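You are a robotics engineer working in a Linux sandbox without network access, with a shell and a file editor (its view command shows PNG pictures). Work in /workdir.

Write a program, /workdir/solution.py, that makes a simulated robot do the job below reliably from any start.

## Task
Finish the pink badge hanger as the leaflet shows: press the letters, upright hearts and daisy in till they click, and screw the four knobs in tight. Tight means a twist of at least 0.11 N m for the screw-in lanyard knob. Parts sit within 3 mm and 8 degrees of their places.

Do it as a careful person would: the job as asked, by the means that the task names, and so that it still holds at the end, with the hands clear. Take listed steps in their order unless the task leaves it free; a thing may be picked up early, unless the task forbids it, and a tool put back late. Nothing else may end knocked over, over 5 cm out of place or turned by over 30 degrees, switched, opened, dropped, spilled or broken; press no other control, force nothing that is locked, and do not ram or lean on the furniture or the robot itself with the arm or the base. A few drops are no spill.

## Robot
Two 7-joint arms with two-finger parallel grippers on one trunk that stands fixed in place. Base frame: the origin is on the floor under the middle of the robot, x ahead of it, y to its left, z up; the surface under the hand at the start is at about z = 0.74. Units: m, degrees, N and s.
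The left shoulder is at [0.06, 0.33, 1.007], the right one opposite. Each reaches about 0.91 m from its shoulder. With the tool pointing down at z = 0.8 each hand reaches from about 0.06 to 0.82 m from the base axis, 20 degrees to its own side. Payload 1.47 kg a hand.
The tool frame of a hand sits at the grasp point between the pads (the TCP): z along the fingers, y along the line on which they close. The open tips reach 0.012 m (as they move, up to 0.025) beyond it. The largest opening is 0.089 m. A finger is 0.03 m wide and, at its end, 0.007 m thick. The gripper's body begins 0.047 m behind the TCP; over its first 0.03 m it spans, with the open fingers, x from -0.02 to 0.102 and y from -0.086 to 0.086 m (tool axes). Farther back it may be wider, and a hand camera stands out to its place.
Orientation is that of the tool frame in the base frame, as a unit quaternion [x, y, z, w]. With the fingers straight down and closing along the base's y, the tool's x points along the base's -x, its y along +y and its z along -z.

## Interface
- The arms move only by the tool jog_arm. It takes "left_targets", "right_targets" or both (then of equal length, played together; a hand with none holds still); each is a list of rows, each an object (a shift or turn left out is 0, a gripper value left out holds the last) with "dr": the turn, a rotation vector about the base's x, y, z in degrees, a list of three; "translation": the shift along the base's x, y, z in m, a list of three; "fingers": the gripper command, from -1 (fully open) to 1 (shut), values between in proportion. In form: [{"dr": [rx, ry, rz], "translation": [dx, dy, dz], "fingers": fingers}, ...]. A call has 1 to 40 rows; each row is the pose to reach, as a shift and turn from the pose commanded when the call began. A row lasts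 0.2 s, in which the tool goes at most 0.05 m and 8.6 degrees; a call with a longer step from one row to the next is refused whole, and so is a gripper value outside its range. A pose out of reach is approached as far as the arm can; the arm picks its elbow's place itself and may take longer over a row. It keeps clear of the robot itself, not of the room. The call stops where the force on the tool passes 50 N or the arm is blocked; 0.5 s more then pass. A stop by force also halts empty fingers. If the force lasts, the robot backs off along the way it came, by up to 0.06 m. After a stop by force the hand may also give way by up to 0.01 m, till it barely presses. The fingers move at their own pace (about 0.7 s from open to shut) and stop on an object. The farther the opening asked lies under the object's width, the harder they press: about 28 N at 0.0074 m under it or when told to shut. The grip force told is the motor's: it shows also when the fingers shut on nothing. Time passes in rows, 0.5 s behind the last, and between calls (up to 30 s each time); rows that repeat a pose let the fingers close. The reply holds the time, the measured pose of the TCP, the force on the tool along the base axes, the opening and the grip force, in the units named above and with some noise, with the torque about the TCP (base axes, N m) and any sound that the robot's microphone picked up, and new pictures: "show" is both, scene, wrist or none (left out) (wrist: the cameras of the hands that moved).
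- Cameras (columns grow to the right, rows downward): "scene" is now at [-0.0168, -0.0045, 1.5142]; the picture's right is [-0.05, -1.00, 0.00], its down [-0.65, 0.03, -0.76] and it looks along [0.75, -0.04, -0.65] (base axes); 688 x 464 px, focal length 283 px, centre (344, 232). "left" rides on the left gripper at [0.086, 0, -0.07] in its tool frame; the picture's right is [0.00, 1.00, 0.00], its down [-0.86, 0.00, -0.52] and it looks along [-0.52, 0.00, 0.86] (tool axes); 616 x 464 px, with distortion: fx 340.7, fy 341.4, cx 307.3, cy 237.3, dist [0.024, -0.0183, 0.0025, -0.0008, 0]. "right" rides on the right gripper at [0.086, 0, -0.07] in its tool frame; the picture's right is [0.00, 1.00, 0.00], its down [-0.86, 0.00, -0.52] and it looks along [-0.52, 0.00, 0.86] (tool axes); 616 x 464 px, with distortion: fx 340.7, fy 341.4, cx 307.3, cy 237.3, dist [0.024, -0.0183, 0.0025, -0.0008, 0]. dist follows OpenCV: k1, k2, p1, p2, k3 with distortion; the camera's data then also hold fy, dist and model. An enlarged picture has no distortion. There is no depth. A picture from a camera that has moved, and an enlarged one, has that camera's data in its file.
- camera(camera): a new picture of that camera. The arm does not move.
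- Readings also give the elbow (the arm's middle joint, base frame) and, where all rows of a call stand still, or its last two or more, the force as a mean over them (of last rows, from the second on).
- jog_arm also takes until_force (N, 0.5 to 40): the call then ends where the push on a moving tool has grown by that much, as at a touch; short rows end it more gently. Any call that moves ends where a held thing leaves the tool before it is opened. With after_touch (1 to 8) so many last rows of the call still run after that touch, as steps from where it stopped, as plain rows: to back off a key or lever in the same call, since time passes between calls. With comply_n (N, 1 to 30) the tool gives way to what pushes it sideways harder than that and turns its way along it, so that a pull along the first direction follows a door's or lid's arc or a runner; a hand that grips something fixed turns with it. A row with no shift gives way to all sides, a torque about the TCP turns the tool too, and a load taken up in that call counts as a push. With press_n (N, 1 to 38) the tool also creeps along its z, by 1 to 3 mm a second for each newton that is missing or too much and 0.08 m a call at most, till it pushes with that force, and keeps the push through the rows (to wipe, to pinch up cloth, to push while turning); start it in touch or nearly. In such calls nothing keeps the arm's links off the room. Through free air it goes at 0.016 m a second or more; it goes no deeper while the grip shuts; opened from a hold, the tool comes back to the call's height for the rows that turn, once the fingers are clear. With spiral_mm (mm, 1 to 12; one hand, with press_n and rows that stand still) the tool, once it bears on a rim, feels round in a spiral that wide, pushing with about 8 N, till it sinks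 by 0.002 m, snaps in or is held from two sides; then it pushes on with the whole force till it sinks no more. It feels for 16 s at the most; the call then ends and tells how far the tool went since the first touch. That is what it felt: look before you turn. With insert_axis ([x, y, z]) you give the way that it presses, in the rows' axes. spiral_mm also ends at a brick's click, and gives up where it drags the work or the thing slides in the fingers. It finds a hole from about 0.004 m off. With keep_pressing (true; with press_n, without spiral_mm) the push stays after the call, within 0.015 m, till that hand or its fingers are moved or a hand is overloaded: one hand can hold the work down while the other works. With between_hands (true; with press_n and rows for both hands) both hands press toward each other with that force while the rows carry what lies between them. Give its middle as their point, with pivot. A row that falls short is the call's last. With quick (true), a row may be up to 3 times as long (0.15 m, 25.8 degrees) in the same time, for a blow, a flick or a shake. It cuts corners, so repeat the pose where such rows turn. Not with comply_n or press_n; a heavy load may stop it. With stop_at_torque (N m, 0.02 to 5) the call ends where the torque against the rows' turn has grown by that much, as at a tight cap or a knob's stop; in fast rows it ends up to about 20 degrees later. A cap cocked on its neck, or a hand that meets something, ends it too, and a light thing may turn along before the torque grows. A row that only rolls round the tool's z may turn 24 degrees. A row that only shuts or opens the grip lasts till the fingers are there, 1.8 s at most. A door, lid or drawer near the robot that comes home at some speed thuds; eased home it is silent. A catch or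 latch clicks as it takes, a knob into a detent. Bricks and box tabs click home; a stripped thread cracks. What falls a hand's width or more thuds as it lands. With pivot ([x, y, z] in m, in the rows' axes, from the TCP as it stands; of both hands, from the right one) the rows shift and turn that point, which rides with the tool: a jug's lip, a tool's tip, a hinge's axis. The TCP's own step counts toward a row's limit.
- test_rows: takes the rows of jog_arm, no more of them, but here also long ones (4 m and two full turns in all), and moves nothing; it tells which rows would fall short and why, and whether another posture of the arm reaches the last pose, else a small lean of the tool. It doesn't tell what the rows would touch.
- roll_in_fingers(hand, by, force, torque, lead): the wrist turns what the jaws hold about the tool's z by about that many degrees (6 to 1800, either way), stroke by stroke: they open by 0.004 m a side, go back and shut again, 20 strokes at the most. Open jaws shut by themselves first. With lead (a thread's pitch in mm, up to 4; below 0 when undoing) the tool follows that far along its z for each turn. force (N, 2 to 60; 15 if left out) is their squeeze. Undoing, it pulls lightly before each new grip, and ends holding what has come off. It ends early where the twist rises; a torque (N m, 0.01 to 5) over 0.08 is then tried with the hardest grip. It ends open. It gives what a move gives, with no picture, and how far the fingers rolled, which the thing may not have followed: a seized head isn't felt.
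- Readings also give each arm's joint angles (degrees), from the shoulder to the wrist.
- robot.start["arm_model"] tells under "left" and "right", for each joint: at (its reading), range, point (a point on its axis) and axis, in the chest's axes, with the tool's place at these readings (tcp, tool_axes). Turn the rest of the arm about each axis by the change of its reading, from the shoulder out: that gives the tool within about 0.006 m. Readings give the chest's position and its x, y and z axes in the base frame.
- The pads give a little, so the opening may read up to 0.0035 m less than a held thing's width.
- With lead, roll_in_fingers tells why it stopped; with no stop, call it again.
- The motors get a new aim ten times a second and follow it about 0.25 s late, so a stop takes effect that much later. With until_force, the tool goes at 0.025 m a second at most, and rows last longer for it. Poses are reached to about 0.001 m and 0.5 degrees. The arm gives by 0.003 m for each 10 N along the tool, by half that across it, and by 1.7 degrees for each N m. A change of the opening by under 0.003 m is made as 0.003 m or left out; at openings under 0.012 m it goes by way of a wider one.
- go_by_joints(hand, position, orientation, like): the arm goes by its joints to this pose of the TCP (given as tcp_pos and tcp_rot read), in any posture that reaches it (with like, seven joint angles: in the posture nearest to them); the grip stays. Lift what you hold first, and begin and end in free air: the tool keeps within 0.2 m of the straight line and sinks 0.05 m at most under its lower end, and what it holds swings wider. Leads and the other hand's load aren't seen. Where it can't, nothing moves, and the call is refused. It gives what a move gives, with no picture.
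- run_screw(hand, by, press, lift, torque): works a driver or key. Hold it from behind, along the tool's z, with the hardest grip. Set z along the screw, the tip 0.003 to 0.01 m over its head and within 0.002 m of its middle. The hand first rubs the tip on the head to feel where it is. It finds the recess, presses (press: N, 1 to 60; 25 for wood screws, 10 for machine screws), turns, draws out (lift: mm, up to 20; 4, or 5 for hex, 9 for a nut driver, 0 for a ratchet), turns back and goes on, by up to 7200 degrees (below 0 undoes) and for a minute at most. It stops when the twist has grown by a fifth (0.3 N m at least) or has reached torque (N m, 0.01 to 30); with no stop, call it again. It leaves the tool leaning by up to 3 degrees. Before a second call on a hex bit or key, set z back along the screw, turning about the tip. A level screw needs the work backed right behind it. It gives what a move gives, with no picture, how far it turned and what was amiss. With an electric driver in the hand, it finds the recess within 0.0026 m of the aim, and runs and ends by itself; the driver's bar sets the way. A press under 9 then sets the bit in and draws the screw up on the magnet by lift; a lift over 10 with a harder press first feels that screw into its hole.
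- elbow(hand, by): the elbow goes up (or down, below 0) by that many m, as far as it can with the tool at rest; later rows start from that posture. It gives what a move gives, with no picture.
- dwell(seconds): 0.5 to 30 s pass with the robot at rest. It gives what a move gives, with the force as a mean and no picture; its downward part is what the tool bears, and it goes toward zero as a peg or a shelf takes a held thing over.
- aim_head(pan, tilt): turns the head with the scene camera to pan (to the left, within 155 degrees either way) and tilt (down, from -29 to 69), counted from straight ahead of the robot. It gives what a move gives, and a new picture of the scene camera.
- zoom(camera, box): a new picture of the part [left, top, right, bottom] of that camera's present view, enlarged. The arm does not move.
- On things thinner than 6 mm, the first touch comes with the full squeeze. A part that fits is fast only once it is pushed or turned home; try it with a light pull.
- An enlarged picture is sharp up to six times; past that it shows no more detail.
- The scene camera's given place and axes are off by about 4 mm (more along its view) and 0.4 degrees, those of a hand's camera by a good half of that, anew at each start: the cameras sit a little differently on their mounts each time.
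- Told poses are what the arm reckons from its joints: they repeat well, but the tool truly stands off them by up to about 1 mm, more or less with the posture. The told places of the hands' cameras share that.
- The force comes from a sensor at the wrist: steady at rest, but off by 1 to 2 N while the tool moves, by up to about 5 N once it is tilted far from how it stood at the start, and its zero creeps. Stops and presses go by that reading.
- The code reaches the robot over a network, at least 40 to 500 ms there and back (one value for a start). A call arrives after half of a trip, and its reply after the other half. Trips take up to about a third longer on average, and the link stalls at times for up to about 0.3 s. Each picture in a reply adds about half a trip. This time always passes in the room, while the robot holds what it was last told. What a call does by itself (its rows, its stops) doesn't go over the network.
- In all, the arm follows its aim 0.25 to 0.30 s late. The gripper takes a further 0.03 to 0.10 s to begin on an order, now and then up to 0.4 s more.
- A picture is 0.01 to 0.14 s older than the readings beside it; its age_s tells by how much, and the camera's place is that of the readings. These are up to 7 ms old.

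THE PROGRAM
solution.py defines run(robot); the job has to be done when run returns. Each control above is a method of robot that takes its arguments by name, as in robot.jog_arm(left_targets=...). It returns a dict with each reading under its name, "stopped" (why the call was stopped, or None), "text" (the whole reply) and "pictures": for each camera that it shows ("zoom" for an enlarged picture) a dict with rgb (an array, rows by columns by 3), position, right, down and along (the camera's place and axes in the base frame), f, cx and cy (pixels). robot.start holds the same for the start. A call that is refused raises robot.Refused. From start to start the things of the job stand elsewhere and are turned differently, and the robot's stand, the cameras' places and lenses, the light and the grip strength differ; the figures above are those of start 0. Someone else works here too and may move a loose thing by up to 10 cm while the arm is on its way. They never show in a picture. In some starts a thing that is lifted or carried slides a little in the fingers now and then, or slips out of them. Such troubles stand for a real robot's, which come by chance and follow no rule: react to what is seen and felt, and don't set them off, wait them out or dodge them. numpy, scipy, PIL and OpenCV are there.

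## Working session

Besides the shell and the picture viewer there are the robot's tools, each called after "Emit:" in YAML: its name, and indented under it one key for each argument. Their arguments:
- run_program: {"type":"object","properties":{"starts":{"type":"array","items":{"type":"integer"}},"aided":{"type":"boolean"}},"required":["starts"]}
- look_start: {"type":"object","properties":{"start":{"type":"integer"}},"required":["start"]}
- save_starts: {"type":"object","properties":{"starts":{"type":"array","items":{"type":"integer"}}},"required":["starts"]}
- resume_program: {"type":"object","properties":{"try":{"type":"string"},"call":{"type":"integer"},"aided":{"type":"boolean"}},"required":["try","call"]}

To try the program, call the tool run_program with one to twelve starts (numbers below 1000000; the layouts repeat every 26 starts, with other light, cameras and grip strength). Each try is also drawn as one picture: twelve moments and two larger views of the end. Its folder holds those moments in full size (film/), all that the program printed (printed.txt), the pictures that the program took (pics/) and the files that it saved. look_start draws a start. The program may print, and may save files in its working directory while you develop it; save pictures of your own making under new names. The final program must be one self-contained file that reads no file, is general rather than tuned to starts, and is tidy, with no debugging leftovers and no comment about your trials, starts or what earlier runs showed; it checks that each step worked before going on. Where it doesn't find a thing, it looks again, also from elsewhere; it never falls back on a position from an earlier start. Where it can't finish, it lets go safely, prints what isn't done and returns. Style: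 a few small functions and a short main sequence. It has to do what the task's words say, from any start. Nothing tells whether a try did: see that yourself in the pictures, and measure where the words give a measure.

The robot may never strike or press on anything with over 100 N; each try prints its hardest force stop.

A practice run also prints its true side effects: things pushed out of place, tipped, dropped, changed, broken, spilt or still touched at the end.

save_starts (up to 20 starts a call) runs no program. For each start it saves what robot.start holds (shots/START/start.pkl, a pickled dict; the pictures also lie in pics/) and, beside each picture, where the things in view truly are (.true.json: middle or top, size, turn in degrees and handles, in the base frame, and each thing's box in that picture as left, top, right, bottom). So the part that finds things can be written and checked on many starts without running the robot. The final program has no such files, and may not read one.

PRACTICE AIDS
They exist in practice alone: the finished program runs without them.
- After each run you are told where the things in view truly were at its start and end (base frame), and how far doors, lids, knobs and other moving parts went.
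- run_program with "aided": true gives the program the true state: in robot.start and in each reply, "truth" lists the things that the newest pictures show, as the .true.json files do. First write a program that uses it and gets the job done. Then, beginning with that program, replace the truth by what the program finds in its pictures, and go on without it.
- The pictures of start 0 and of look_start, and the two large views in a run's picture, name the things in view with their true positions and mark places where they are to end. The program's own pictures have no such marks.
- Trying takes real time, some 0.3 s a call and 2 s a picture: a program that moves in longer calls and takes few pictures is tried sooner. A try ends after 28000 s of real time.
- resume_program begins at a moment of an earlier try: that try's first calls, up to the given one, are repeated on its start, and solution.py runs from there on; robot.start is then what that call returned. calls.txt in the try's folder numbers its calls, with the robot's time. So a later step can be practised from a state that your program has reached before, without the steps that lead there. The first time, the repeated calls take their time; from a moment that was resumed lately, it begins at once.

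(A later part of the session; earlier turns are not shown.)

Emit:
run_program:
  starts: [127,109,107,104,112,119,120,121,122,111,110,128]

```text
start 127: the program ran to its end; ended at 2024 s after 882 calls; force stops 0; side effects: none; picture: runs/018_start127/film.png
truly, at the start (base frame, m): pegged letter b middle [0.612, 0.063, 0.763], turned -90.0 degrees; pegged letter a middle [0.791, -0.517, 0.754], turned -88.0 degrees; pegged letter d middle [0.713, -0.391, 0.757], turned -73.0 degrees; pegged letter g middle [0.475, 0.182, 0.755], turned 147.0 degrees; pegged letter e middle [0.485, 0.088, 0.762], turned 52.0 degrees; pegged letter s middle [0.469, -0.612, 0.756], turned -166.0 degrees; wooden heart middle [0.734, -0.127, 0.759], turned 9.0 degrees; wooden heart middle [0.468, -0.545, 0.759], turned -85.0 degrees; wooden daisy middle [0.731, 0.087, 0.759], turned -141.0 degrees; screw-in lanyard knob middle [0.668, -0.175, 0.76], turned -159.0 degrees; screw-in lanyard knob middle [0.725, -0.03, 0.76], turned -148.0 degrees; screw-in lanyard knob middle [0.673, -0.271, 0.76], turned 54.0 degrees; screw-in lanyard knob middle [0.753, -0.187, 0.76], turned -38.0 degrees; drilled pink plaque middle [0.557, -0.225, 0.759], turned -90.0 degrees; badge hanger work board middle [0.602, -0.225, 0.75], turned -90.0 degrees; badge hanger leaflet middle [0.88, -0.226, 0.873], turned -90.0 degrees
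truly, at the end (base frame, m): pegged letter b middle [0.585, -0.096, 0.77], turned -90.0 degrees; pegged letter a middle [0.585, -0.149, 0.77], turned -90.0 degrees; pegged letter d middle [0.585, -0.198, 0.77], turned -90.0 degrees; pegged letter g middle [0.585, -0.25, 0.77], turned -90.0 degrees; pegged letter e middle [0.585, -0.3, 0.77], turned -90.0 degrees; pegged letter s middle [0.584, -0.353, 0.77], turned -90.0 degrees; wooden heart middle [0.585, -0.053, 0.77], turned -90.0 degrees; wooden heart middle [0.584, -0.397, 0.77], turned -91.0 degrees; wooden daisy middle [0.521, -0.225, 0.771], turned 135.0 degrees; screw-in lanyard knob middle [0.521, -0.085, 0.786], turned 40.0 degrees; screw-in lanyard knob middle [0.52, -0.365, 0.786], turned -84.0 degrees; screw-in lanyard knob middle [0.521, -0.16, 0.786], turned 123.0 degrees; screw-in lanyard knob middle [0.521, -0.29, 0.786], turned -58.0 degrees; folded painted t-shirt middle [0.502, 0.545, 0.771], turned -89.0 degrees; folded painted t-shirt middle [0.494, 0.537, 0.75], turned -91.0 degrees
heart: the heart didn't come up; looking again
heart: the heart didn't come up; looking again
All parts have clicked in and all knobs are tight.

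start 109: the program ran to its end; ended at 2099 s after 874 calls; force stops 0; side effects: none; picture: runs/018_start109/film.png
truly, at the start (base frame, m): pegged letter b middle [0.729, 0.235, 0.762], turned -174.0 degrees; pegged letter a middle [0.427, -0.311, 0.754], turned 79.0 degrees; pegged letter d middle [0.709, -0.174, 0.757], turned -95.0 degrees; pegged letter g middle [0.452, 0.256, 0.756], turned -125.0 degrees; pegged letter e middle [0.567, 0.339, 0.763], turned -90.0 degrees; pegged letter s middle [0.55, -0.463, 0.751], turned -38.0 degrees; wooden heart middle [0.68, 0.137, 0.759], turned 16.0 degrees; wooden heart middle [0.618, -0.439, 0.749], turned -8.0 degrees; wooden daisy middle [0.744, 0.32, 0.76], turned 112.0 degrees; screw-in lanyard knob middle [0.744, 0.144, 0.76], turned 62.0 degrees; screw-in lanyard knob middle [0.442, 0.058, 0.756], turned 140.0 degrees; screw-in lanyard knob middle [0.743, -0.003, 0.76], turned 151.0 degrees; screw-in lanyard knob middle [0.681, -0.261, 0.76], turned 68.0 degrees; drilled pink plaque middle [0.557, -0.025, 0.759], turned -90.0 degrees; badge hanger work board middle [0.602, -0.025, 0.75], turned -90.0 degrees
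truly, at the end (base frame, m): pegged letter b middle [0.582, 0.103, 0.77], turned -90.0 degrees; pegged letter a middle [0.582, 0.051, 0.77], turned -90.0 degrees; pegged letter d middle [0.582, 0.001, 0.77], turned -90.0 degrees; pegged letter g middle [0.582, -0.051, 0.77], turned -90.0 degrees; pegged letter e middle [0.583, -0.101, 0.77], turned -90.0 degrees; pegged letter s middle [0.583, -0.153, 0.77], turned 90.0 degrees; wooden heart middle [0.581, 0.146, 0.77], turned -90.0 degrees; wooden heart middle [0.583, -0.198, 0.77], turned -89.0 degrees; wooden daisy middle [0.518, -0.026, 0.771], turned 0.0 degrees; screw-in lanyard knob middle [0.519, -0.166, 0.786], turned 121.0 degrees; screw-in lanyard knob middle [0.518, 0.114, 0.786], turned 89.0 degrees; screw-in lanyard knob middle [0.518, 0.039, 0.786], turned -50.0 degrees; screw-in lanyard knob middle [0.519, -0.091, 0.786], turned 132.0 degrees; fabric paint middle [0.474, 0.74, 0.831], turned -90.0 degrees; folded painted t-shirt middle [0.502, 0.745, 0.771], turned -89.0 degrees; folded painted t-shirt middle [0.494, 0.737, 0.75], turned -91.0 degrees
knob: the arm didn't get there: stopped in row 3 (right hand): the held thing left the tool; the commanded pose is now the measured one; looking again
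All parts have clicked in and all knobs are tight.

start 107: the program ran to its end; ended at 1949 s after 842 calls; force stops 0; side effects: none; picture: runs/018_start107/film.png
truly, at the start (base frame, m): pegged letter b middle [0.737, 0.304, 0.762], turned -141.0 degrees; pegged letter a middle [0.729, -0.506, 0.754], turned 180.0 degrees; pegged letter d middle [0.707, -0.26, 0.757], turned 58.0 degrees; pegged letter g middle [0.454, 0.221, 0.756], turned 65.0 degrees; pegged letter e middle [0.608, 0.33, 0.757], turned -150.0 degrees; pegged letter s middle [0.483, -0.482, 0.755], turned -140.0 degrees; wooden heart middle [0.661, 0.02, 0.759], turned 82.0 degrees; wooden heart middle [0.465, -0.417, 0.762], turned 105.0 degrees; wooden daisy middle [0.76, 0.216, 0.76], turned 104.0 degrees; screw-in lanyard knob middle [0.748, 0.112, 0.76], turned 132.0 degrees; screw-in lanyard knob middle [0.756, 0.025, 0.756], turned 59.0 degrees; screw-in lanyard knob middle [0.742, -0.038, 0.76], turned 28.0 degrees; screw-in lanyard knob middle [0.704, 0.076, 0.76], turned -108.0 degrees; drilled pink plaque middle [0.557, -0.075, 0.759], turned -90.0 degrees; badge hanger work board middle [0.602, -0.075, 0.75], turned -90.0 degrees
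truly, at the end (base frame, m): pegged letter b middle [0.583, 0.054, 0.77], turned -90.0 degrees; pegged letter a middle [0.583, 0.002, 0.77], turned -90.0 degrees; pegged letter d middle [0.584, -0.048, 0.77], turned -90.0 degrees; pegged letter g middle [0.583, -0.1, 0.77], turned -90.0 degrees; pegged letter e middle [0.584, -0.15, 0.77], turned -90.0 degrees; pegged letter s middle [0.584, -0.202, 0.77], turned -90.0 degrees; wooden heart middle [0.583, 0.097, 0.77], turned -91.0 degrees; wooden heart middle [0.583, -0.247, 0.77], turned -88.0 degrees; wooden daisy middle [0.52, -0.075, 0.771], turned 90.0 degrees; screw-in lanyard knob middle [0.52, -0.215, 0.786], turned -98.0 degrees; screw-in lanyard knob middle [0.52, -0.14, 0.786], turned 89.0 degrees; screw-in lanyard knob middle [0.52, -0.01, 0.786], turned 179.0 degrees; screw-in lanyard knob middle [0.519, 0.065, 0.786], turned -136.0 degrees; folded painted t-shirt middle [0.502, 0.695, 0.771], turned -89.0 degrees; folded painted t-shirt middle [0.494, 0.687, 0.75], turned -91.0 degrees
All parts have clicked in and all knobs are tight.

start 104: the program ran to its end; ended at 2116 s after 872 calls; force stops 0; side effects: none; picture: runs/018_start104/film.png
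truly, at the start (base frame, m): pegged letter b middle [0.74, 0.178, 0.757], turned -4.0 degrees; pegged letter a middle [0.527, -0.312, 0.763], turned 180.0 degrees; pegged letter d middle [0.61, -0.312, 0.763], turned 0.0 degrees; pegged letter g middle [0.448, 0.243, 0.76], turned -16.0 degrees; pegged letter e middle [0.758, 0.271, 0.757], turned 55.0 degrees; pegged letter s middle [0.435, -0.203, 0.751], turned 177.0 degrees; wooden heart middle [0.472, 0.347, 0.759], turned 176.0 degrees; wooden heart middle [0.72, -0.182, 0.759], turned -57.0 degrees; wooden daisy middle [0.744, 0.087, 0.76], turned -134.0 degrees; screw-in lanyard knob middle [0.681, 0.163, 0.76], turned -34.0 degrees; screw-in lanyard knob middle [0.72, -0.264, 0.76], turned 84.0 degrees; screw-in lanyard knob middle [0.766, 0.01, 0.755], turned -9.0 degrees; screw-in lanyard knob middle [0.466, -0.354, 0.76], turned -114.0 degrees; drilled pink plaque middle [0.557, -0.025, 0.759], turned -90.0 degrees; badge hanger work board middle [0.602, -0.025, 0.75], turned -90.0 degrees
truly, at the end (base frame, m): pegged letter b middle [0.584, 0.104, 0.77], turned -90.0 degrees; pegged letter a middle [0.584, 0.051, 0.77], turned -90.0 degrees; pegged letter d middle [0.584, 0.002, 0.77], turned -90.0 degrees; pegged letter g middle [0.584, -0.051, 0.77], turned -90.0 degrees; pegged letter e middle [0.584, -0.1, 0.77], turned -90.0 degrees; pegged letter s middle [0.584, -0.153, 0.77], turned -90.0 degrees; wooden heart middle [0.584, 0.147, 0.77], turned -90.0 degrees; wooden heart middle [0.584, -0.197, 0.77], turned -90.0 degrees; wooden daisy middle [0.52, -0.025, 0.771], turned -135.0 degrees; screw-in lanyard knob middle [0.52, 0.115, 0.786], turned 86.0 degrees; screw-in lanyard knob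 middle [0.52, -0.09, 0.786], turned 147.0 degrees; screw-in lanyard knob middle [0.52, 0.04, 0.786], turned 172.0 degrees; screw-in lanyard knob middle [0.52, -0.165, 0.786], turned 149.0 degrees; fabric paint middle [0.474, 0.74, 0.831], turned -90.0 degrees; folded painted t-shirt middle [0.502, 0.745, 0.771], turned -89.0 degrees; folded painted t-shirt middle [0.494, 0.737, 0.75], turned -91.0 degrees
All parts have clicked in and all knobs are tight.

start 112: the program ran to its end; ended at 1967 s after 763 calls; force stops 0; side effects: none; picture: runs/018_start112/film.png
truly, at the start (base frame, m): pegged letter b middle [0.74, 0.286, 0.751], turned -102.0 degrees; pegged letter a middle [0.527, -0.412, 0.763], turned 180.0 degrees; pegged letter d middle [0.737, -0.351, 0.757], turned -37.0 degrees; pegged letter g middle [0.527, 0.162, 0.763], turned 0.0 degrees; pegged letter e middle [0.519, 0.281, 0.757], turned -139.0 degrees; pegged letter s middle [0.539, -0.543, 0.757], turned -179.0 degrees; wooden heart middle [0.652, 0.237, 0.763], turned -90.0 degrees; wooden heart middle [0.707, -0.273, 0.757], turned 47.0 degrees; wooden daisy middle [0.676, 0.038, 0.76], turned -31.0 degrees; screw-in lanyard knob middle [0.728, 0.074, 0.76], turned 97.0 degrees; screw-in lanyard knob middle [0.746, -0.056, 0.76], turned 117.0 degrees; screw-in lanyard knob middle [0.416, -0.217, 0.751], turned 147.0 degrees; screw-in lanyard knob middle [0.472, -0.406, 0.76], turned 19.0 degrees; drilled pink plaque middle [0.557, -0.125, 0.759], turned -90.0 degrees; badge hanger work board middle [0.602, -0.125, 0.75], turned -90.0 degrees
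truly, at the end (base frame, m): pegged letter b middle [0.582, 0.004, 0.77], turned -90.0 degrees; pegged letter a middle [0.582, -0.049, 0.77], turned -90.0 degrees; pegged letter d middle [0.582, -0.098, 0.77], turned -90.0 degrees; pegged letter g middle [0.582, -0.15, 0.77], turned -90.0 degrees; pegged letter e middle [0.582, -0.2, 0.77], turned -90.0 degrees; pegged letter s middle [0.582, -0.253, 0.77], turned 90.0 degrees; wooden heart middle [0.582, 0.047, 0.77], turned -90.0 degrees; wooden heart middle [0.581, -0.297, 0.77], turned -90.0 degrees; wooden daisy middle [0.518, -0.125, 0.771], turned -180.0 degrees; screw-in lanyard knob middle [0.518, 0.015, 0.786], turned -167.0 degrees; screw-in lanyard knob middle [0.518, -0.265, 0.786], turned 136.0 degrees; screw-in lanyard knob middle [0.518, -0.06, 0.786], turned 34.0 degrees; screw-in lanyard knob middle [0.518, -0.19, 0.786], turned -123.0 degrees; fabric paint middle [0.474, 0.64, 0.831], turned -90.0 degrees; folded painted t-shirt middle [0.502, 0.645, 0.771], turned -89.0 degrees; folded painted t-shirt middle [0.494, 0.637, 0.75], turned -91.0 degrees
All parts have clicked in and all knobs are tight.

start 119: the program ran to its end; ended at 2446 s after 1030 calls; force stops 0; side effects: none; picture: runs/018_start119/film.png
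truly, at the start (base frame, m): pegged letter b middle [0.57, 0.236, 0.753], turned 88.0 degrees; pegged letter a middle [0.514, -0.594, 0.766], turned -9.0 degrees; pegged letter d middle [0.433, -0.426, 0.752], turned 138.0 degrees; pegged letter g middle [0.434, 0.006, 0.757], turned 5.0 degrees; pegged letter e middle [0.726, -0.007, 0.757], turned 179.0 degrees; pegged letter s middle [0.754, -0.523, 0.755], turned -55.0 degrees; wooden heart middle [0.415, 0.143, 0.749], turned -97.0 degrees; wooden heart middle [0.414, -0.391, 0.751], turned -94.0 degrees; wooden daisy middle [0.713, 0.072, 0.759], turned 48.0 degrees; screw-in lanyard knob middle [0.433, -0.072, 0.755], turned -132.0 degrees; screw-in lanyard knob middle [0.739, 0.176, 0.76], turned 132.0 degrees; screw-in lanyard knob middle [0.743, -0.151, 0.76], turned 10.0 degrees; screw-in lanyard knob middle [0.702, -0.395, 0.76], turned 34.0 degrees; drilled pink plaque middle [0.557, -0.175, 0.759], turned -90.0 degrees; badge hanger work board middle [0.602, -0.175, 0.75], turned -90.0 degrees
truly, at the end (base frame, m): pegged letter b middle [0.584, -0.047, 0.77], turned -90.0 degrees; pegged letter a middle [0.584, -0.099, 0.77], turned -90.0 degrees; pegged letter d middle [0.584, -0.149, 0.77], turned -90.0 degrees; pegged letter g middle [0.584, -0.201, 0.77], turned -90.0 degrees; pegged letter e middle [0.584, -0.251, 0.77], turned -90.0 degrees; pegged letter s middle [0.584, -0.303, 0.77], turned -90.0 degrees; wooden heart middle [0.584, -0.004, 0.77], turned -91.0 degrees; wooden heart middle [0.584, -0.348, 0.77], turned -89.0 degrees; wooden daisy middle [0.52, -0.176, 0.771], turned 45.0 degrees; screw-in lanyard knob middle [0.52, -0.316, 0.786], turned 103.0 degrees; screw-in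 lanyard knob middle [0.52, -0.241, 0.786], turned -87.0 degrees; screw-in lanyard knob middle [0.52, -0.036, 0.786], turned -121.0 degrees; screw-in lanyard knob middle [0.52, -0.111, 0.786], turned -103.0 degrees; fabric paint middle [0.474, 0.59, 0.831], turned -90.0 degrees; folded painted t-shirt middle [0.502, 0.595, 0.771], turned -89.0 degrees; folded painted t-shirt middle [0.494, 0.587, 0.75], turned -91.0 degrees
All parts have clicked in and all knobs are tight.

start 120: the program ran to its end; ended at 1662 s after 705 calls; force stops 0; side effects: none; picture: runs/018_start120/film.png
truly, at the start (base frame, m): pegged letter b middle [0.612, 0.213, 0.763], turned -90.0 degrees; pegged letter a middle [0.705, -0.317, 0.759], turned 7.0 degrees; pegged letter d middle [0.61, -0.362, 0.763], turned 0.0 degrees; pegged letter g middle [0.445, 0.252, 0.756], turned 100.0 degrees; pegged letter e middle [0.727, 0.154, 0.761], turned 169.0 degrees; pegged letter s middle [0.445, -0.309, 0.755], turned 69.0 degrees; wooden heart middle [0.717, 0.086, 0.759], turned 137.0 degrees; wooden heart middle [0.477, -0.403, 0.759], turned -78.0 degrees; wooden daisy middle [0.606, 0.333, 0.75], turned -29.0 degrees; screw-in lanyard knob middle [0.666, 0.014, 0.76], turned 152.0 degrees; screw-in lanyard knob middle [0.733, -0.241, 0.76], turned -23.0 degrees; screw-in lanyard knob middle [0.672, -0.079, 0.76], turned -82.0 degrees; drilled pink plaque middle [0.557, -0.075, 0.759], turned -90.0 degrees; badge hanger work board middle [0.602, -0.075, 0.75], turned -90.0 degrees
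truly, at the end (base frame, m): pegged letter b middle [0.585, 0.053, 0.77], turned -90.0 degrees; pegged letter a middle [0.584, 0.0, 0.77], turned -90.0 degrees; pegged letter d middle [0.585, -0.049, 0.77], turned -90.0 degrees; pegged letter g middle [0.584, -0.101, 0.77], turned -90.0 degrees; pegged letter e middle [0.585, -0.151, 0.77], turned -90.0 degrees; pegged letter s middle [0.585, -0.204, 0.77], turned 90.0 degrees; wooden heart middle [0.584, 0.096, 0.77], turned -89.0 degrees; wooden heart middle [0.584, -0.248, 0.77], turned -88.0 degrees; wooden daisy middle [0.521, -0.076, 0.771], turned -180.0 degrees; screw-in lanyard knob middle [0.521, 0.064, 0.786], turned -14.0 degrees; screw-in lanyard knob middle [0.521, -0.141, 0.786], turned 146.0 degrees; screw-in lanyard knob middle [0.521, -0.011, 0.786], turned -50.0 degrees; screw-in lanyard knob middle [0.521, -0.216, 0.786], turned 84.0 degrees; folded painted t-shirt middle [0.502, 0.695, 0.771], turned -89.0 degrees; folded painted t-shirt middle [0.494, 0.687, 0.75], turned -91.0 degrees
All parts have clicked in and all knobs are tight.

start 121: the program ran to its end; ended at 2090 s after 763 calls; force stops 0; side effects: none; picture: runs/018_start121/film.png
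truly, at the start (base frame, m): pegged letter b middle [0.711, 0.378, 0.758], turned -169.0 degrees; pegged letter a middle [0.644, -0.425, 0.76], turned -24.0 degrees; pegged letter d middle [0.492, -0.418, 0.762], turned 78.0 degrees; pegged letter g middle [0.722, 0.183, 0.76], turned 62.0 degrees; pegged letter e middle [0.451, 0.27, 0.757], turned -104.0 degrees; pegged letter s middle [0.754, -0.292, 0.76], turned -169.0 degrees; wooden heart middle [0.795, 0.247, 0.751], turned -119.0 degrees; wooden heart middle [0.7, -0.193, 0.759], turned 70.0 degrees; wooden daisy middle [0.443, 0.135, 0.76], turned 20.0 degrees; screw-in lanyard knob middle [0.67, -0.118, 0.76], turned 43.0 degrees; screw-in lanyard knob middle [0.73, -0.149, 0.76], turned 10.0 degrees; screw-in lanyard knob middle [0.718, 0.113, 0.76], turned 74.0 degrees; screw-in lanyard knob middle [0.464, -0.298, 0.76], turned 76.0 degrees; drilled pink plaque middle [0.557, -0.025, 0.759], turned -90.0 degrees; badge hanger work board middle [0.602, -0.025, 0.75], turned -90.0 degrees
truly, at the end (base frame, m): pegged letter b middle [0.584, 0.103, 0.77], turned -90.0 degrees; pegged letter a middle [0.584, 0.051, 0.77], turned -90.0 degrees; pegged letter d middle [0.585, 0.001, 0.77], turned -90.0 degrees; pegged letter g middle [0.585, -0.051, 0.77], turned -90.0 degrees; pegged letter e middle [0.585, -0.101, 0.77], turned -90.0 degrees; pegged letter s middle [0.585, -0.153, 0.77], turned -90.0 degrees; wooden heart middle [0.584, 0.146, 0.77], turned -89.0 degrees; wooden heart middle [0.585, -0.198, 0.77], turned -88.0 degrees; wooden daisy middle [0.521, -0.026, 0.771], turned 46.0 degrees; screw-in lanyard knob middle [0.521, 0.039, 0.786], turned -68.0 degrees; screw-in lanyard knob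 middle [0.521, -0.166, 0.786], turned 127.0 degrees; screw-in lanyard knob middle [0.52, 0.114, 0.786], turned -141.0 degrees; screw-in lanyard knob middle [0.521, -0.091, 0.786], turned -85.0 degrees; fabric paint middle [0.474, 0.74, 0.831], turned -90.0 degrees; folded painted t-shirt middle [0.502, 0.745, 0.771], turned -89.0 degrees; folded painted t-shirt middle [0.494, 0.737, 0.75], turned -91.0 degrees
All parts have clicked in and all knobs are tight.

start 122: the program ran to its end; ended at 2082 s after 813 calls; force stops 0; side effects: none; picture: runs/018_start122/film.png
truly, at the start (base frame, m): pegged letter b middle [0.435, 0.14, 0.753], turned -95.0 degrees; pegged letter a middle [0.527, -0.412, 0.763], turned 180.0 degrees; pegged letter d middle [0.764, -0.424, 0.753], turned 83.0 degrees; pegged letter g middle [0.739, 0.09, 0.76], turned -86.0 degrees; pegged letter e middle [0.567, 0.238, 0.763], turned -90.0 degrees; pegged letter s middle [0.449, -0.455, 0.755], turned -65.0 degrees; wooden heart middle [0.751, 0.233, 0.759], turned 121.0 degrees; wooden heart middle [0.754, -0.584, 0.751], turned 175.0 degrees; wooden daisy middle [0.46, 0.217, 0.76], turned 35.0 degrees; screw-in lanyard knob middle [0.555, 0.392, 0.751], turned -32.0 degrees; screw-in lanyard knob middle [0.425, -0.208, 0.751], turned -175.0 degrees; screw-in lanyard knob middle [0.688, -0.305, 0.76], turned -43.0 degrees; screw-in lanyard knob middle [0.743, -0.106, 0.761], turned -103.0 degrees; drilled pink plaque middle [0.557, -0.125, 0.759], turned -90.0 degrees; badge hanger work board middle [0.602, -0.125, 0.75], turned -90.0 degrees
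truly, at the end (base frame, m): pegged letter b middle [0.585, 0.004, 0.77], turned -90.0 degrees; pegged letter a middle [0.584, -0.049, 0.77], turned -90.0 degrees; pegged letter d middle [0.585, -0.098, 0.77], turned -90.0 degrees; pegged letter g middle [0.584, -0.15, 0.77], turned -90.0 degrees; pegged letter e middle [0.584, -0.2, 0.77], turned -90.0 degrees; pegged letter s middle [0.584, -0.253, 0.77], turned 90.0 degrees; wooden heart middle [0.584, 0.047, 0.77], turned -90.0 degrees; wooden heart middle [0.584, -0.297, 0.77], turned -90.0 degrees; wooden daisy middle [0.52, -0.125, 0.771], turned 0.0 degrees; screw-in lanyard knob middle [0.52, -0.265, 0.786], turned -156.0 degrees; screw-in lanyard knob middle [0.521, 0.015, 0.786], turned 143.0 degrees; screw-in lanyard knob middle [0.52, -0.19, 0.786], turned 141.0 degrees; screw-in lanyard knob middle [0.521, -0.06, 0.786], turned -86.0 degrees; fabric paint middle [0.474, 0.64, 0.831], turned -90.0 degrees; folded painted t-shirt middle [0.502, 0.645, 0.771], turned -89.0 degrees; folded painted t-shirt middle [0.494, 0.637, 0.75], turned -91.0 degrees
heart: the arm didn't get there: stopped (right hand): the held thing left the tool; the commanded pose is now the measured one; looking again
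All parts have clicked in and all knobs are tight.

start 111: the program ran to its end; ended at 1820 s after 812 calls; force stops 1, the hardest at 50 N; side effects: none; picture: runs/018_start111/film.png
truly, at the start (base frame, m): pegged letter b middle [0.749, 0.141, 0.757], turned -59.0 degrees; pegged letter a middle [0.452, -0.555, 0.758], turned 148.0 degrees; pegged letter d middle [0.711, -0.361, 0.762], turned 51.0 degrees; pegged letter g middle [0.695, -0.047, 0.76], turned 70.0 degrees; pegged letter e middle [0.496, 0.191, 0.755], turned -2.0 degrees; pegged letter s middle [0.741, -0.634, 0.754], turned -32.0 degrees; wooden heart middle [0.598, 0.187, 0.75], turned 55.0 degrees; wooden heart middle [0.754, -0.559, 0.759], turned 70.0 degrees; wooden daisy middle [0.681, 0.016, 0.759], turned 9.0 degrees; screw-in lanyard knob middle [0.431, 0.056, 0.755], turned -147.0 degrees; screw-in lanyard knob middle [0.367, -0.087, 0.751], turned -24.0 degrees; screw-in lanyard knob middle [0.356, -0.358, 0.751], turned 150.0 degrees; screw-in lanyard knob middle [0.668, -0.259, 0.76], turned 5.0 degrees; drilled pink plaque middle [0.557, -0.225, 0.759], turned -90.0 degrees; badge hanger work board middle [0.602, -0.225, 0.75], turned -90.0 degrees; fabric paint middle [0.474, 0.54, 0.831], turned -90.0 degrees
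truly, at the end (base frame, m): pegged letter b middle [0.584, -0.097, 0.77], turned -90.0 degrees; pegged letter a middle [0.584, -0.15, 0.77], turned -90.0 degrees; pegged letter d middle [0.584, -0.199, 0.77], turned -90.0 degrees; pegged letter g middle [0.584, -0.251, 0.77], turned -90.0 degrees; pegged letter e middle [0.584, -0.301, 0.77], turned -90.0 degrees; pegged letter s middle [0.584, -0.354, 0.77], turned 89.0 degrees; wooden heart middle [0.584, -0.054, 0.77], turned -90.0 degrees; wooden heart middle [0.584, -0.398, 0.77], turned -88.0 degrees; wooden daisy middle [0.52, -0.226, 0.771], turned 135.0 degrees; screw-in lanyard knob middle [0.52, -0.086, 0.786], turned -178.0 degrees; screw-in lanyard knob middle [0.52, -0.366, 0.786], turned -177.0 degrees; screw-in lanyard knob middle [0.52, -0.291, 0.786], turned 169.0 degrees; screw-in lanyard knob middle [0.52, -0.161, 0.786], turned 135.0 degrees; fabric paint middle [0.474, 0.54, 0.831], turned -90.0 degrees; folded painted t-shirt middle [0.502, 0.545, 0.771], turned -89.0 degrees; folded painted t-shirt middle [0.494, 0.537, 0.75], turned -91.0 degrees
G: the G isn't where it was; looking again
heart: the fingers met something at the heart; looking again
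All parts have clicked in and all knobs are tight.

start 110: the program ran to its end; ended at 2114 s after 840 calls; force stops 0; side effects: none; picture: runs/018_start110/film.png
truly, at the start (base frame, m): pegged letter b middle [0.68, 0.284, 0.756], turned -78.0 degrees; pegged letter a middle [0.449, -0.428, 0.758], turned 38.0 degrees; pegged letter d middle [0.61, -0.412, 0.763], turned 0.0 degrees; pegged letter g middle [0.766, 0.152, 0.755], turned -91.0 degrees; pegged letter e middle [0.768, 0.247, 0.754], turned 70.0 degrees; wooden heart middle [0.47, 0.179, 0.759], turned 106.0 degrees; wooden heart middle [0.686, -0.323, 0.759], turned 109.0 degrees; wooden daisy middle [0.692, 0.162, 0.763], turned -90.0 degrees; screw-in lanyard knob middle [0.748, -0.337, 0.76], turned -59.0 degrees; screw-in lanyard knob middle [0.708, 0.091, 0.76], turned -148.0 degrees; screw-in lanyard knob middle [0.725, 0.017, 0.76], turned 57.0 degrees; screw-in lanyard knob middle [0.431, -0.201, 0.755], turned -134.0 degrees; drilled pink plaque middle [0.557, -0.125, 0.759], turned -90.0 degrees; badge hanger work board middle [0.602, -0.125, 0.75], turned -90.0 degrees
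truly, at the end (base frame, m): pegged letter b middle [0.584, 0.004, 0.77], turned -90.0 degrees; pegged letter a middle [0.583, -0.049, 0.77], turned -90.0 degrees; pegged letter d middle [0.584, -0.098, 0.77], turned -90.0 degrees; pegged letter g middle [0.584, -0.151, 0.77], turned -90.0 degrees; pegged letter e middle [0.584, -0.2, 0.77], turned -90.0 degrees; pegged letter s middle [0.584, -0.253, 0.77], turned 90.0 degrees; wooden heart middle [0.583, 0.047, 0.77], turned -92.0 degrees; wooden heart middle [0.583, -0.297, 0.77], turned -88.0 degrees; wooden daisy middle [0.52, -0.125, 0.771], turned 180.0 degrees; screw-in lanyard knob middle [0.52, -0.19, 0.786], turned 88.0 degrees; screw-in lanyard knob middle [0.52, 0.015, 0.786], turned 83.0 degrees; screw-in lanyard knob middle [0.52, -0.265, 0.786], turned -130.0 degrees; screw-in lanyard knob middle [0.52, -0.06, 0.786], turned -90.0 degrees; fabric paint middle [0.474, 0.64, 0.831], turned -90.0 degrees; folded painted t-shirt middle [0.502, 0.645, 0.771], turned -89.0 degrees; folded painted t-shirt middle [0.494, 0.637, 0.75], turned -91.0 degrees
knob: the arm didn't get there: stopped in row 3 (right hand): the held thing left the tool; the commanded pose is now the measured one; looking again
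knob: the arm didn't get there: stopped (left hand): the held thing left the tool; the commanded pose is now the measured one; looking again
All parts have clicked in and all knobs are tight.

start 128: the program ran to its end; ended at 2250 s after 859 calls; force stops 0; side effects: none; picture: runs/018_start128/film.png
truly, at the start (base frame, m): pegged letter b middle [0.612, 0.264, 0.763], turned -90.0 degrees; pegged letter a middle [0.448, -0.375, 0.758], turned 147.0 degrees; pegged letter d middle [0.61, -0.312, 0.763], turned 0.0 degrees; pegged letter g middle [0.712, 0.163, 0.76], turned 54.0 degrees; pegged letter e middle [0.478, 0.382, 0.756], turned 56.0 degrees; pegged letter s middle [0.751, -0.31, 0.76], turned 37.0 degrees; wooden heart middle [0.782, 0.31, 0.749], turned 114.0 degrees; wooden heart middle [0.706, -0.242, 0.759], turned 173.0 degrees; wooden daisy middle [0.432, 0.289, 0.751], turned -66.0 degrees; screw-in lanyard knob middle [0.669, -0.122, 0.76], turned 145.0 degrees; screw-in lanyard knob middle [0.745, 0.072, 0.76], turned -126.0 degrees; screw-in lanyard knob middle [0.756, -0.206, 0.756], turned 60.0 degrees; screw-in lanyard knob middle [0.73, -0.166, 0.76], turned -138.0 degrees; drilled pink plaque middle [0.557, -0.025, 0.759], turned -90.0 degrees; badge hanger work board middle [0.602, -0.025, 0.75], turned -90.0 degrees
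truly, at the end (base frame, m): pegged letter b middle [0.586, 0.103, 0.77], turned -90.0 degrees; pegged letter a middle [0.585, 0.051, 0.77], turned -90.0 degrees; pegged letter d middle [0.585, 0.001, 0.77], turned -90.0 degrees; pegged letter g middle [0.585, -0.051, 0.77], turned -90.0 degrees; pegged letter e middle [0.585, -0.101, 0.77], turned -90.0 degrees; pegged letter s middle [0.585, -0.153, 0.77], turned 89.0 degrees; wooden heart middle [0.585, 0.146, 0.77], turned -91.0 degrees; wooden heart middle [0.584, -0.198, 0.77], turned -89.0 degrees; wooden daisy middle [0.521, -0.026, 0.771], turned -135.0 degrees; screw-in lanyard knob middle [0.521, 0.039, 0.786], turned -31.0 degrees; screw-in lanyard knob middle [0.522, 0.114, 0.786], turned -135.0 degrees; screw-in lanyard knob middle [0.521, -0.166, 0.786], turned 127.0 degrees; screw-in lanyard knob middle [0.521, -0.091, 0.786], turned -174.0 degrees; fabric paint middle [0.474, 0.74, 0.831], turned -90.0 degrees; folded painted t-shirt middle [0.502, 0.745, 0.771], turned -89.0 degrees; folded painted t-shirt middle [0.494, 0.737, 0.75], turned -91.0 degrees
All parts have clicked in and all knobs are tight.
```

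```bash
cd /workdir; for d in runs/018_*; do echo "== $d $(grep END $d/log.txt | cut -c1-120)"; grep -E "TROUBLE|LEANED|DRAG|dragged|PUSH" $d/log.txt | cut -c1-170 ; echo "   moves: $(grep MOVE $d/log.txt | awk '{printf "%s>%s ", $4, substr($7,1,1)}')"; done; grep -n -i "50 N\|passed\|force on the tool p" runs/018_start111/trace.txt | cut -c1-400 | head
```

```text
== runs/018_start104 [711 2116s] END [] snapsnapsnapsnapsnapsnapsnapsnapsnap cpu 115.30 rss 248
[106 245s] DRAG heart left [-0.02 -0.03  0.  ] z [ 0.07 -0.25 -0.97] behind [13.34 32.17 25.94]
[115 270s]   dragged [-19.39 -34.17   0.07] [0.4, 0.4, 1.2] None
[125 285s] PUSHED from [471.75 344.9  762.79]
[125 285s] DRAG E left [-0.   -0.04  0.  ] z [ 0.26 -0.   -0.97] behind [-6.41 50.   25.79]
[131 303s]   dragged [  0.26 -28.07   0.25] [0.2, -0.6, -0.5] stopped in row 12 (left hand): the force on the tool changed by as much as was asked; the commanded pose now
[143 325s] PUSHED from [760.85 271.77 761.06]
[143 325s] DRAG knob left [-0.03  0.02  0.  ] z [ 0.26  0.45 -0.86] behind [ 28.27 -31.04  26.95]
[150 346s]   dragged [-35.44  20.44  -0.29] [-0.2, -0.9, 0.1] None
[161 361s] PUSHED from [676.17 164.8  760.55]
[161 361s] DRAG daisy left [-0.   -0.04  0.  ] z [ 0.26 -0.   -0.97] behind [-6.41 30.   25.79]
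[167 377s]   dragged [  1.03 -23.33   4.3 ] [0.3, -0.1, -0.1] stopped in row 10 (left hand): the force on the tool changed by as much as was asked; the commanded pose now
[177 394s] PUSHED from [743.98  86.73 764.5 ]
   moves: B>p A>p D>p G>p E>t E>p S>p heart>t heart>p heart>p daisy>p knob>p knob>p knob>t knob>p knob>p 
== runs/018_start107 [681 1949s] END [] snapsnapsnapsnapsnapsnapsnapsnapsnap cpu 100.89 rss 244
   moves: B>p A>t A>p D>p G>p E>p S>p heart>p heart>t heart>p daisy>p knob>t knob>p knob>p knob>t knob>p knob>p 
== runs/018_start109 [706 2099s] END [] snapsnapsnapsnapsnapsnapsnapsnapsnap cpu 113.88 rss 246
[582 1576s] TROUBLE the arm didn't get there: stopped in row 3 (right hand): the held thing left the tool; the commanded pose is now the measured one
   moves: B>p A>t A>p D>p G>p E>p S>t S>p heart>p heart>p heart>t heart>p daisy>p knob>p knob>p knob>p knob>p knob>t knob>p 
== runs/018_start110 [681 2114s] END [] snapsnapsnapsnapsnapsnapsnapsnapsnapthud cpu 100.29 rss 246
[534 1496s] TROUBLE the arm didn't get there: stopped in row 3 (right hand): the held thing left the tool; the commanded pose is now the measured one
[623 1842s] TROUBLE the arm didn't get there: stopped (left hand): the held thing left the tool; the commanded pose is now the measured one
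   moves: B>p A>p D>p G>p E>t E>p S>p heart>p heart>p daisy>p knob>p knob>p knob>p knob>t knob>p knob>t knob>p 
== runs/018_start111 [637 1820s] END [] snapsnapsnapsnapsnapsnapsnapsnapsnap cpu 72.89 rss 244
[222 433s] TROUBLE the G isn't where it was
[326 640s] TROUBLE the fingers met something at the heart
   moves: B>p A>p D>p G>p G>p E>p S>p heart>p heart>p heart>p daisy>p knob>p knob>p knob>p knob>p 
== runs/018_start112 [618 1966s] END [] snapsnapsnapsnapsnapsnapsnapsnapsnap cpu 83.30 rss 247
[113 240s] DRAG B left [-0.02  0.03  0.  ] z [ 0.25 -0.07 -0.97] behind [ 13.81 -32.98  25.94]
[122 265s]   dragged [-19.89  33.98   0.26] [0.5, -0.5, -0.3] None
[133 282s] PUSHED from [740.88 286.5  755.5 ]
[133 282s] PUSHFAIL heart the fingers can't get at the heart
[133 282s] DRAG knob left [-0.03  0.02  0.  ] z [ 0.22 -0.13 -0.97] behind [ 29.09 -16.8   23.72]
[139 303s]   dragged [-33.82  19.96   0.28] [0.2, -0.2, -0.2] None
[150 322s] PUSHED from [724.63  72.23 760.2 ]
[150 322s] DRAG daisy left [-0.02 -0.03  0.  ] z [ 0.13 -0.5  -0.86] behind [ 9.2  33.97 27.23]
[156 340s]   dragged [-19.   -34.2    1.54] [1.1, 1.2, 1.6] None
[166 354s] PUSHED from [677.    37.94 764.13]
[166 354s] DRAG heart right [-0.03 -0.02  0.  ] z [ 0.07  0.25 -0.97] behind [28.65 11.31 25.94]
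[174 376s]   dragged [-34.58 -20.04   0.16] [1.1, 0.1, 1.3] None
[185 393s] PUSHED from [ 709.03 -275.87  760.  ]
   moves: B>p A>p D>p G>p E>p S>p heart>p heart>p daisy>p knob>p knob>p knob>p knob>p 
== runs/018_start119 [842 2446s] END [] snapsnapsnapsnapsnapsnapsnapsnapsnap cpu 146.19 rss 248
[107 237s] PUSHFAIL B the fingers can't get at the B
[107 237s] DRAG heart right [-0.03 -0.02  0.  ] z [ 0.25 -0.07 -0.97] behind [19.79 16.66 25.94]
[115 260s]   dragged [-34.4  -19.03   0.43] [0.1, 0.2, 0.2] None
[126 278s] PUSHED from [411.8  143.27 749.34]
[126 278s] DRAG daisy left [-0.03 -0.02  0.  ] z [ 0.25 -0.07 -0.97] behind [24.12 19.16 25.94]
[135 302s]   dragged [-34.86 -19.84   0.19] [0.1, 0.4, 0.6] None
[145 320s] PUSHED from [713.74  68.78 763.87]
[145 320s] DRAG G left [-0.04  0.    0.  ] z [-0.   -0.52 -0.86] behind [35.   12.75 26.95]
[151 338s]   dragged [-40.98  -0.21  -0.27] [-0.1, 0.1, 0.3] None
[161 354s] PUSHED from [431.88   5.46 760.62]
[161 354s] DRAG knob left [-0.02 -0.03  0.  ] z [ 0.22 -0.13 -0.97] behind [11.95 33.51 25.79]
[167 372s]   dragged [-19.92 -34.71  -0.26] [0.0, 0.4, 0.5] None
[175 384s] PUSHED from [437.57 -73.01 757.26]
   moves: B>p A>t A>p D>p G>p E>p S>p heart>t heart>p heart>t heart>p daisy>p knob>p knob>p knob>t knob>p knob>p knob>p 
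== runs/018_start120 [568 1662s] END [] snapsnapsnapsnapsnapsnapsnapsnapsnap cpu 65.18 rss 244
   moves: B>p A>p D>p G>p E>p S>p heart>p heart>p daisy>p knob>p knob>p knob>p knob>t knob>p 
== runs/018_start121 [611 2090s] END [] snapsnapsnapsnapsnapsnapsnapsnapsnap cpu 103.75 rss 249
   moves: B>p A>t A>p D>p G>p E>p S>p heart>t heart>p heart>p daisy>p knob>t knob>p knob>p knob>p knob>p 
== runs/018_start122 [656 2082s] END [] snapsnapsnapsnapsnapsnapsnapthudsnapsnap cpu 105.84 rss 245
[368 830s] TROUBLE the arm didn't get there: stopped (right hand): the held thing left the tool; the commanded pose is now the measured one
   moves: B>p A>p D>p G>p E>p S>p heart>p heart>t heart>t heart>p daisy>p knob>p knob>t knob>p knob>p knob>p 
== runs/018_start127 [715 2024s] END [] snapsnapsnapsnapsnapsnapsnapsnapsnap cpu 125.84 rss 246
[146 281s] LEANED
[352 712s] TROUBLE the heart didn't come up
[451 938s] TROUBLE the heart didn't come up
   moves: B>p A>t A>t A>p D>p G>p E>p S>p heart>p heart>t heart>t heart>p heart>p heart>p heart>p daisy>p knob>p knob>p knob>p knob>p 
== runs/018_start128 [694 2250s] END [] snapsnapsnapsnapsnapsnapsnapsnapsnap cpu 104.63 rss 246
   moves: B>p A>p D>p G>p E>p S>p heart>t heart>p heart>p heart>p daisy>p knob>t knob>p knob>p knob>t knob>p knob>t knob>p 
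264:#259 jog_arm right {'press_n': 24, 'comply_n': 2} t=504.6 p [ 586.1 -251.9  805.6] F [0.0, -0.5, 0.8] M [0.12, -0.18, -0.02] w 0.0252 stop stopped in row 5 (right hand): the force on the tool passed its limit at 50 N (the readings are from after the stop); the commanded pose is now the me
266:      KEY stops so far 1, the hardest at 50 N
268:      KEY stops so far 1, the hardest at 50 N
270:      KEY stops so far 1, the hardest at 50 N
272:      KEY stops so far 1, the hardest at 50 N
274:      KEY stops so far 1, the hardest at 50 N
276:      KEY stops so far 1, the hardest at 50 N
278:      KEY stops so far 1, the hardest at 50 N
280:      KEY stops so far 1, the hardest at 50 N
282:      KEY stops so far 1, the hardest at 50 N
```

```bash
cd /workdir; awk -F'[][ ]' '$2>=215 && $2<=345' runs/018_start111/log.txt | cut -c1-200; grep -E "^#(25[5-9]|26[0-2]) " runs/018_start111/trace.txt | cut -c1-330
```

```text
[215 418s]   pressed 24 [-2.9, -1.3, 24.5] snap
[217 422s] === DONE D
[217 422s]   best stop place 4.36 [ 0.58 -0.25  0.77] 1.00
[217 422s] MOVE G right to place pick z [ 0.07  0.17 -0.98] put z [ 0.   -0.17 -0.98] w 51.40
[222 433s]   see G right share 0.30 moved [-18.61  -9.62   3.43] [143.57 -67.33  81.39] k068
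[222 433s] TROUBLE the G isn't where it was
[227 440s] inspect letter right [ 0.7  -0.05  0.76] k069 [-0.37  0.76  0.78]
[229 443s]   found G merit 109.81 rival 14.73 share 0.87 [667.56 -64.86 765.69] tilt 0.19 k070
[233 453s]   found G merit 142.01 rival 25.66 share 0.87 [667.73 -65.03 764.29] tilt 0.56 k071
[233 453s]   best stop place 4.92 [ 0.58 -0.25  0.77] 1.00
[233 453s] MOVE G right to place pick z [ 0.14  0.12 -0.98] put z [-0.09 -0.15 -0.98] w 52.55
[237 462s]   see G right share 0.91 moved [-0.34 -0.63  0.48] [-0.36  0.34  0.08] k072
[240 467s]   shut 52.40 [-0.6, -0.8, 0.2] off [ 0.09 -0.11 -0.49]
[241 469s]   held 0.79 shift [-0.3  -0.52 -1.05] turn [0.7  1.06 0.02] k073
[247 483s]   held 0.83 shift [-1.65  0.94  1.05] turn [0.02 0.26 0.02] k074
[247 483s]   holes shown 7 4 nearest [19, 20] k075 k076
[247 483s]   holes [-0.36 -0.51  0.15]
[249 486s]   touch [ 0.34 -0.14  7.76]
[250 489s]   spiral [-0.66 -0.34  1.06] stopped in row 2 (right hand): it sank and bears again, or is held from two sides; the commanded pose is now the measured one
[252 492s]   see G right share 0.92 moved [0.23 0.43 0.27] [-0.45  0.44  0.01] k077
[252 492s]   seat? [-0.75 -0.31  1.53] lean 0.30 twist -0.06
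[258 503s]   fingertips at [ 0.05 -0.59  0.12] right
[259 505s]   pressed 24 [0.0, -0.5, 0.8] snap
[261 509s] === DONE G
[261 509s]   best stop place 8.64 [ 0.58 -0.29  0.77] 1.00
[261 509s] MOVE E right to place pick z [ 0.29 -0.12 -0.95] put z [ 0.3  -0.4  -0.87] w 60.77
[266 519s]   see E right share 0.82 moved [-0.72 -2.08  0.9 ] [-0.32  0.47  0.44] k078
[269 525s]   shut 60.90 [-0.8, -0.9, 0.3] off [ 0.17 -0.09  0.2 ]
[270 528s]   held 0.85 shift [-0.26  0.72 -0.13] turn [-0.82  0.62 -0.23] k079
[276 539s]   held 0.82 shift [ 1.   -0.19  0.82] turn [-0.07  0.01 -0.04] k080
[276 539s]   holes shown 6 4 nearest [12, 66] k081 k082
[276 539s]   holes [ 0.02 -0.87  0.15]
[278 544s]   touch [0.48 0.23 1.45]
[280 547s]   see E right share 0.89 moved [-0.21 -0.22  0.64] [0.08 0.27 0.03] k083
[280 547s]   seat? [ 0.08 -0.95  2.23] lean 0.65 twist 0.05
[286 558s]   fingertips at [0.68 0.11 0.15] right
[287 561s]   pressed 24 [-1.8, -1.2, 23.1] snap
[289 565s] === DONE E
[289 565s]   best stop place 7.81 [ 0.58 -0.35  0.77] 1.00
[289 565s] MOVE S right to place pick z [ 0.26 -0.06 -0.96] put z [ 0.1   0.76 -0.64] w 51.30
[294 576s]   see S right share 0.81 moved [ 0.18 -0.61  0.79] [-0.24 -0.23 -0.38] k084
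[297 582s]   shut 50.80 [-0.6, -0.8, 0.4] off [ 0.52  0.61 -0.27]
[298 584s]   held 0.82 shift [0.13 0.08 0.35] turn [0.15 0.02 0.12] k085
[305 598s]   held 0.80 shift [-0.86 -0.76 -0.56] turn [-0.17  0.28 -0.21] k086
[305 598s]   holes shown 5 3 nearest [19, 44] k087 k088
[305 598s]   holes [ 0.36 -0.22  0.36]
[307 604s]   touch [0.45 0.01 2.19]
[309 606s]   see S right share 0.91 moved [-0.18  0.22 -0.01] [ 0.28  0.21 -0.13] k089
[309 606s]   seat? [ 0.59 -0.07  2.5 ] lean 0.37 twist -0.15
[316 619s]   fingertips at [0.15 0.56 0.12] right
[317 622s]   pressed 24 [-1.5, -1.1, 23.9] snap
[319 625s] === DONE S
[319 625s]   best stop place 11.66 [ 0.58 -0.06  0.77] 1.00
[319 625s] MOVE heart right to place pick z [ 0.48  0.13 -0.86] put z [ 0.35 -0.35 -0.87] w 26.02
[324 636s]   see heart right share 0.89 moved [-1.33 -2.11  0.31] [-0.57 -0.58  1.27] k090
[326 640s]   touched [-1.23 -0.28  3.86]
[326 640s] TROUBLE the fingers met something at the heart
[332 649s] inspect heart right [0.6  0.19 0.75] k091 [-0.99]
[334 651s]   found heart merit 68.97 rival 57.42 share 0.95 [595.02 187.17 752.84] tilt 39.34 k092
[337 655s]   found heart merit 52.33 rival 41.19 share 0.94 [594.99 187.14 753.1 ] tilt 39.88 k093
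[337 655s]   best stop place 12.86 [ 0.58 -0.06  0.77] 1.00
[337 655s] MOVE heart right to place pick z [ 0.52  0.15 -0.84] put z [ 0.28 -0.42 -0.87] w 26.95
[342 667s]   see heart right share 0.91 moved [-0.37  0.11  0.18] [-0.16  0.16  0.08] k094
[345 672s]   shut 26.90 [-0.2, -1.0, 0.8] off [-0.55 -0.34  0.18]
#255 dwell right {'seconds': 0.5} t=495.8 p [ 582.9 -251.9  862.7] F [-0.7, -1.2, 0.1] M [0.16, -0.1, -0.01] w 0.0592 stop None
#256 jog_arm right {'until_force': 5} t=497.6 p [ 583.2 -251.7  834.6] F [-0.7, -1.0, 0.2] M [0.13, -0.11, 0.0] w 0.0592 stop None
#257 jog_arm right {} t=499.1 p [ 583.1 -251.7  834.7] F [-0.8, -0.9, 0.3] M [0.12, -0.12, 0.0] w 0.0332 stop None
#258 jog_arm right {'until_force': 3} t=503.1 p [ 583.1 -252.6  806.6] F [-0.7, -1.0, 0.9] M [0.14, -0.09, 0.0] w 0.0332 stop stopped in row 17 (right hand): the force on the tool changed by as much as was asked; the commanded pose now lies on the row's line, as far along as 
#259 jog_arm right {'press_n': 24, 'comply_n': 2} t=504.6 p [ 586.1 -251.9  805.6] F [0.0, -0.5, 0.8] M [0.12, -0.18, -0.02] w 0.0252 stop stopped in row 5 (right hand): the force on the tool passed its limit at 50 N (the readings are from after the stop); the commanded pose is now the me
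#260 jog_arm right {'press_n': 1, 'comply_n': 2} t=507.6 p [ 585.6 -251.9  805.4] F [-0.8, -1.0, 0.6] M [0.13, -0.13, -0.01] w 0.0337 stop None
#261 jog_arm right {} t=509.0 p [ 585.9 -252.2  835.6] F [-0.7, -1.0, -0.2] M [0.13, -0.1, 0.0] w 0.0337 stop None
#262 jog_arm right {} t=510.9 p [ 585.8 -252.2  835.1] F [-0.6, -1.0, -0.2] M [0.14, -0.09, -0.01] w 0.0665 stop None
```

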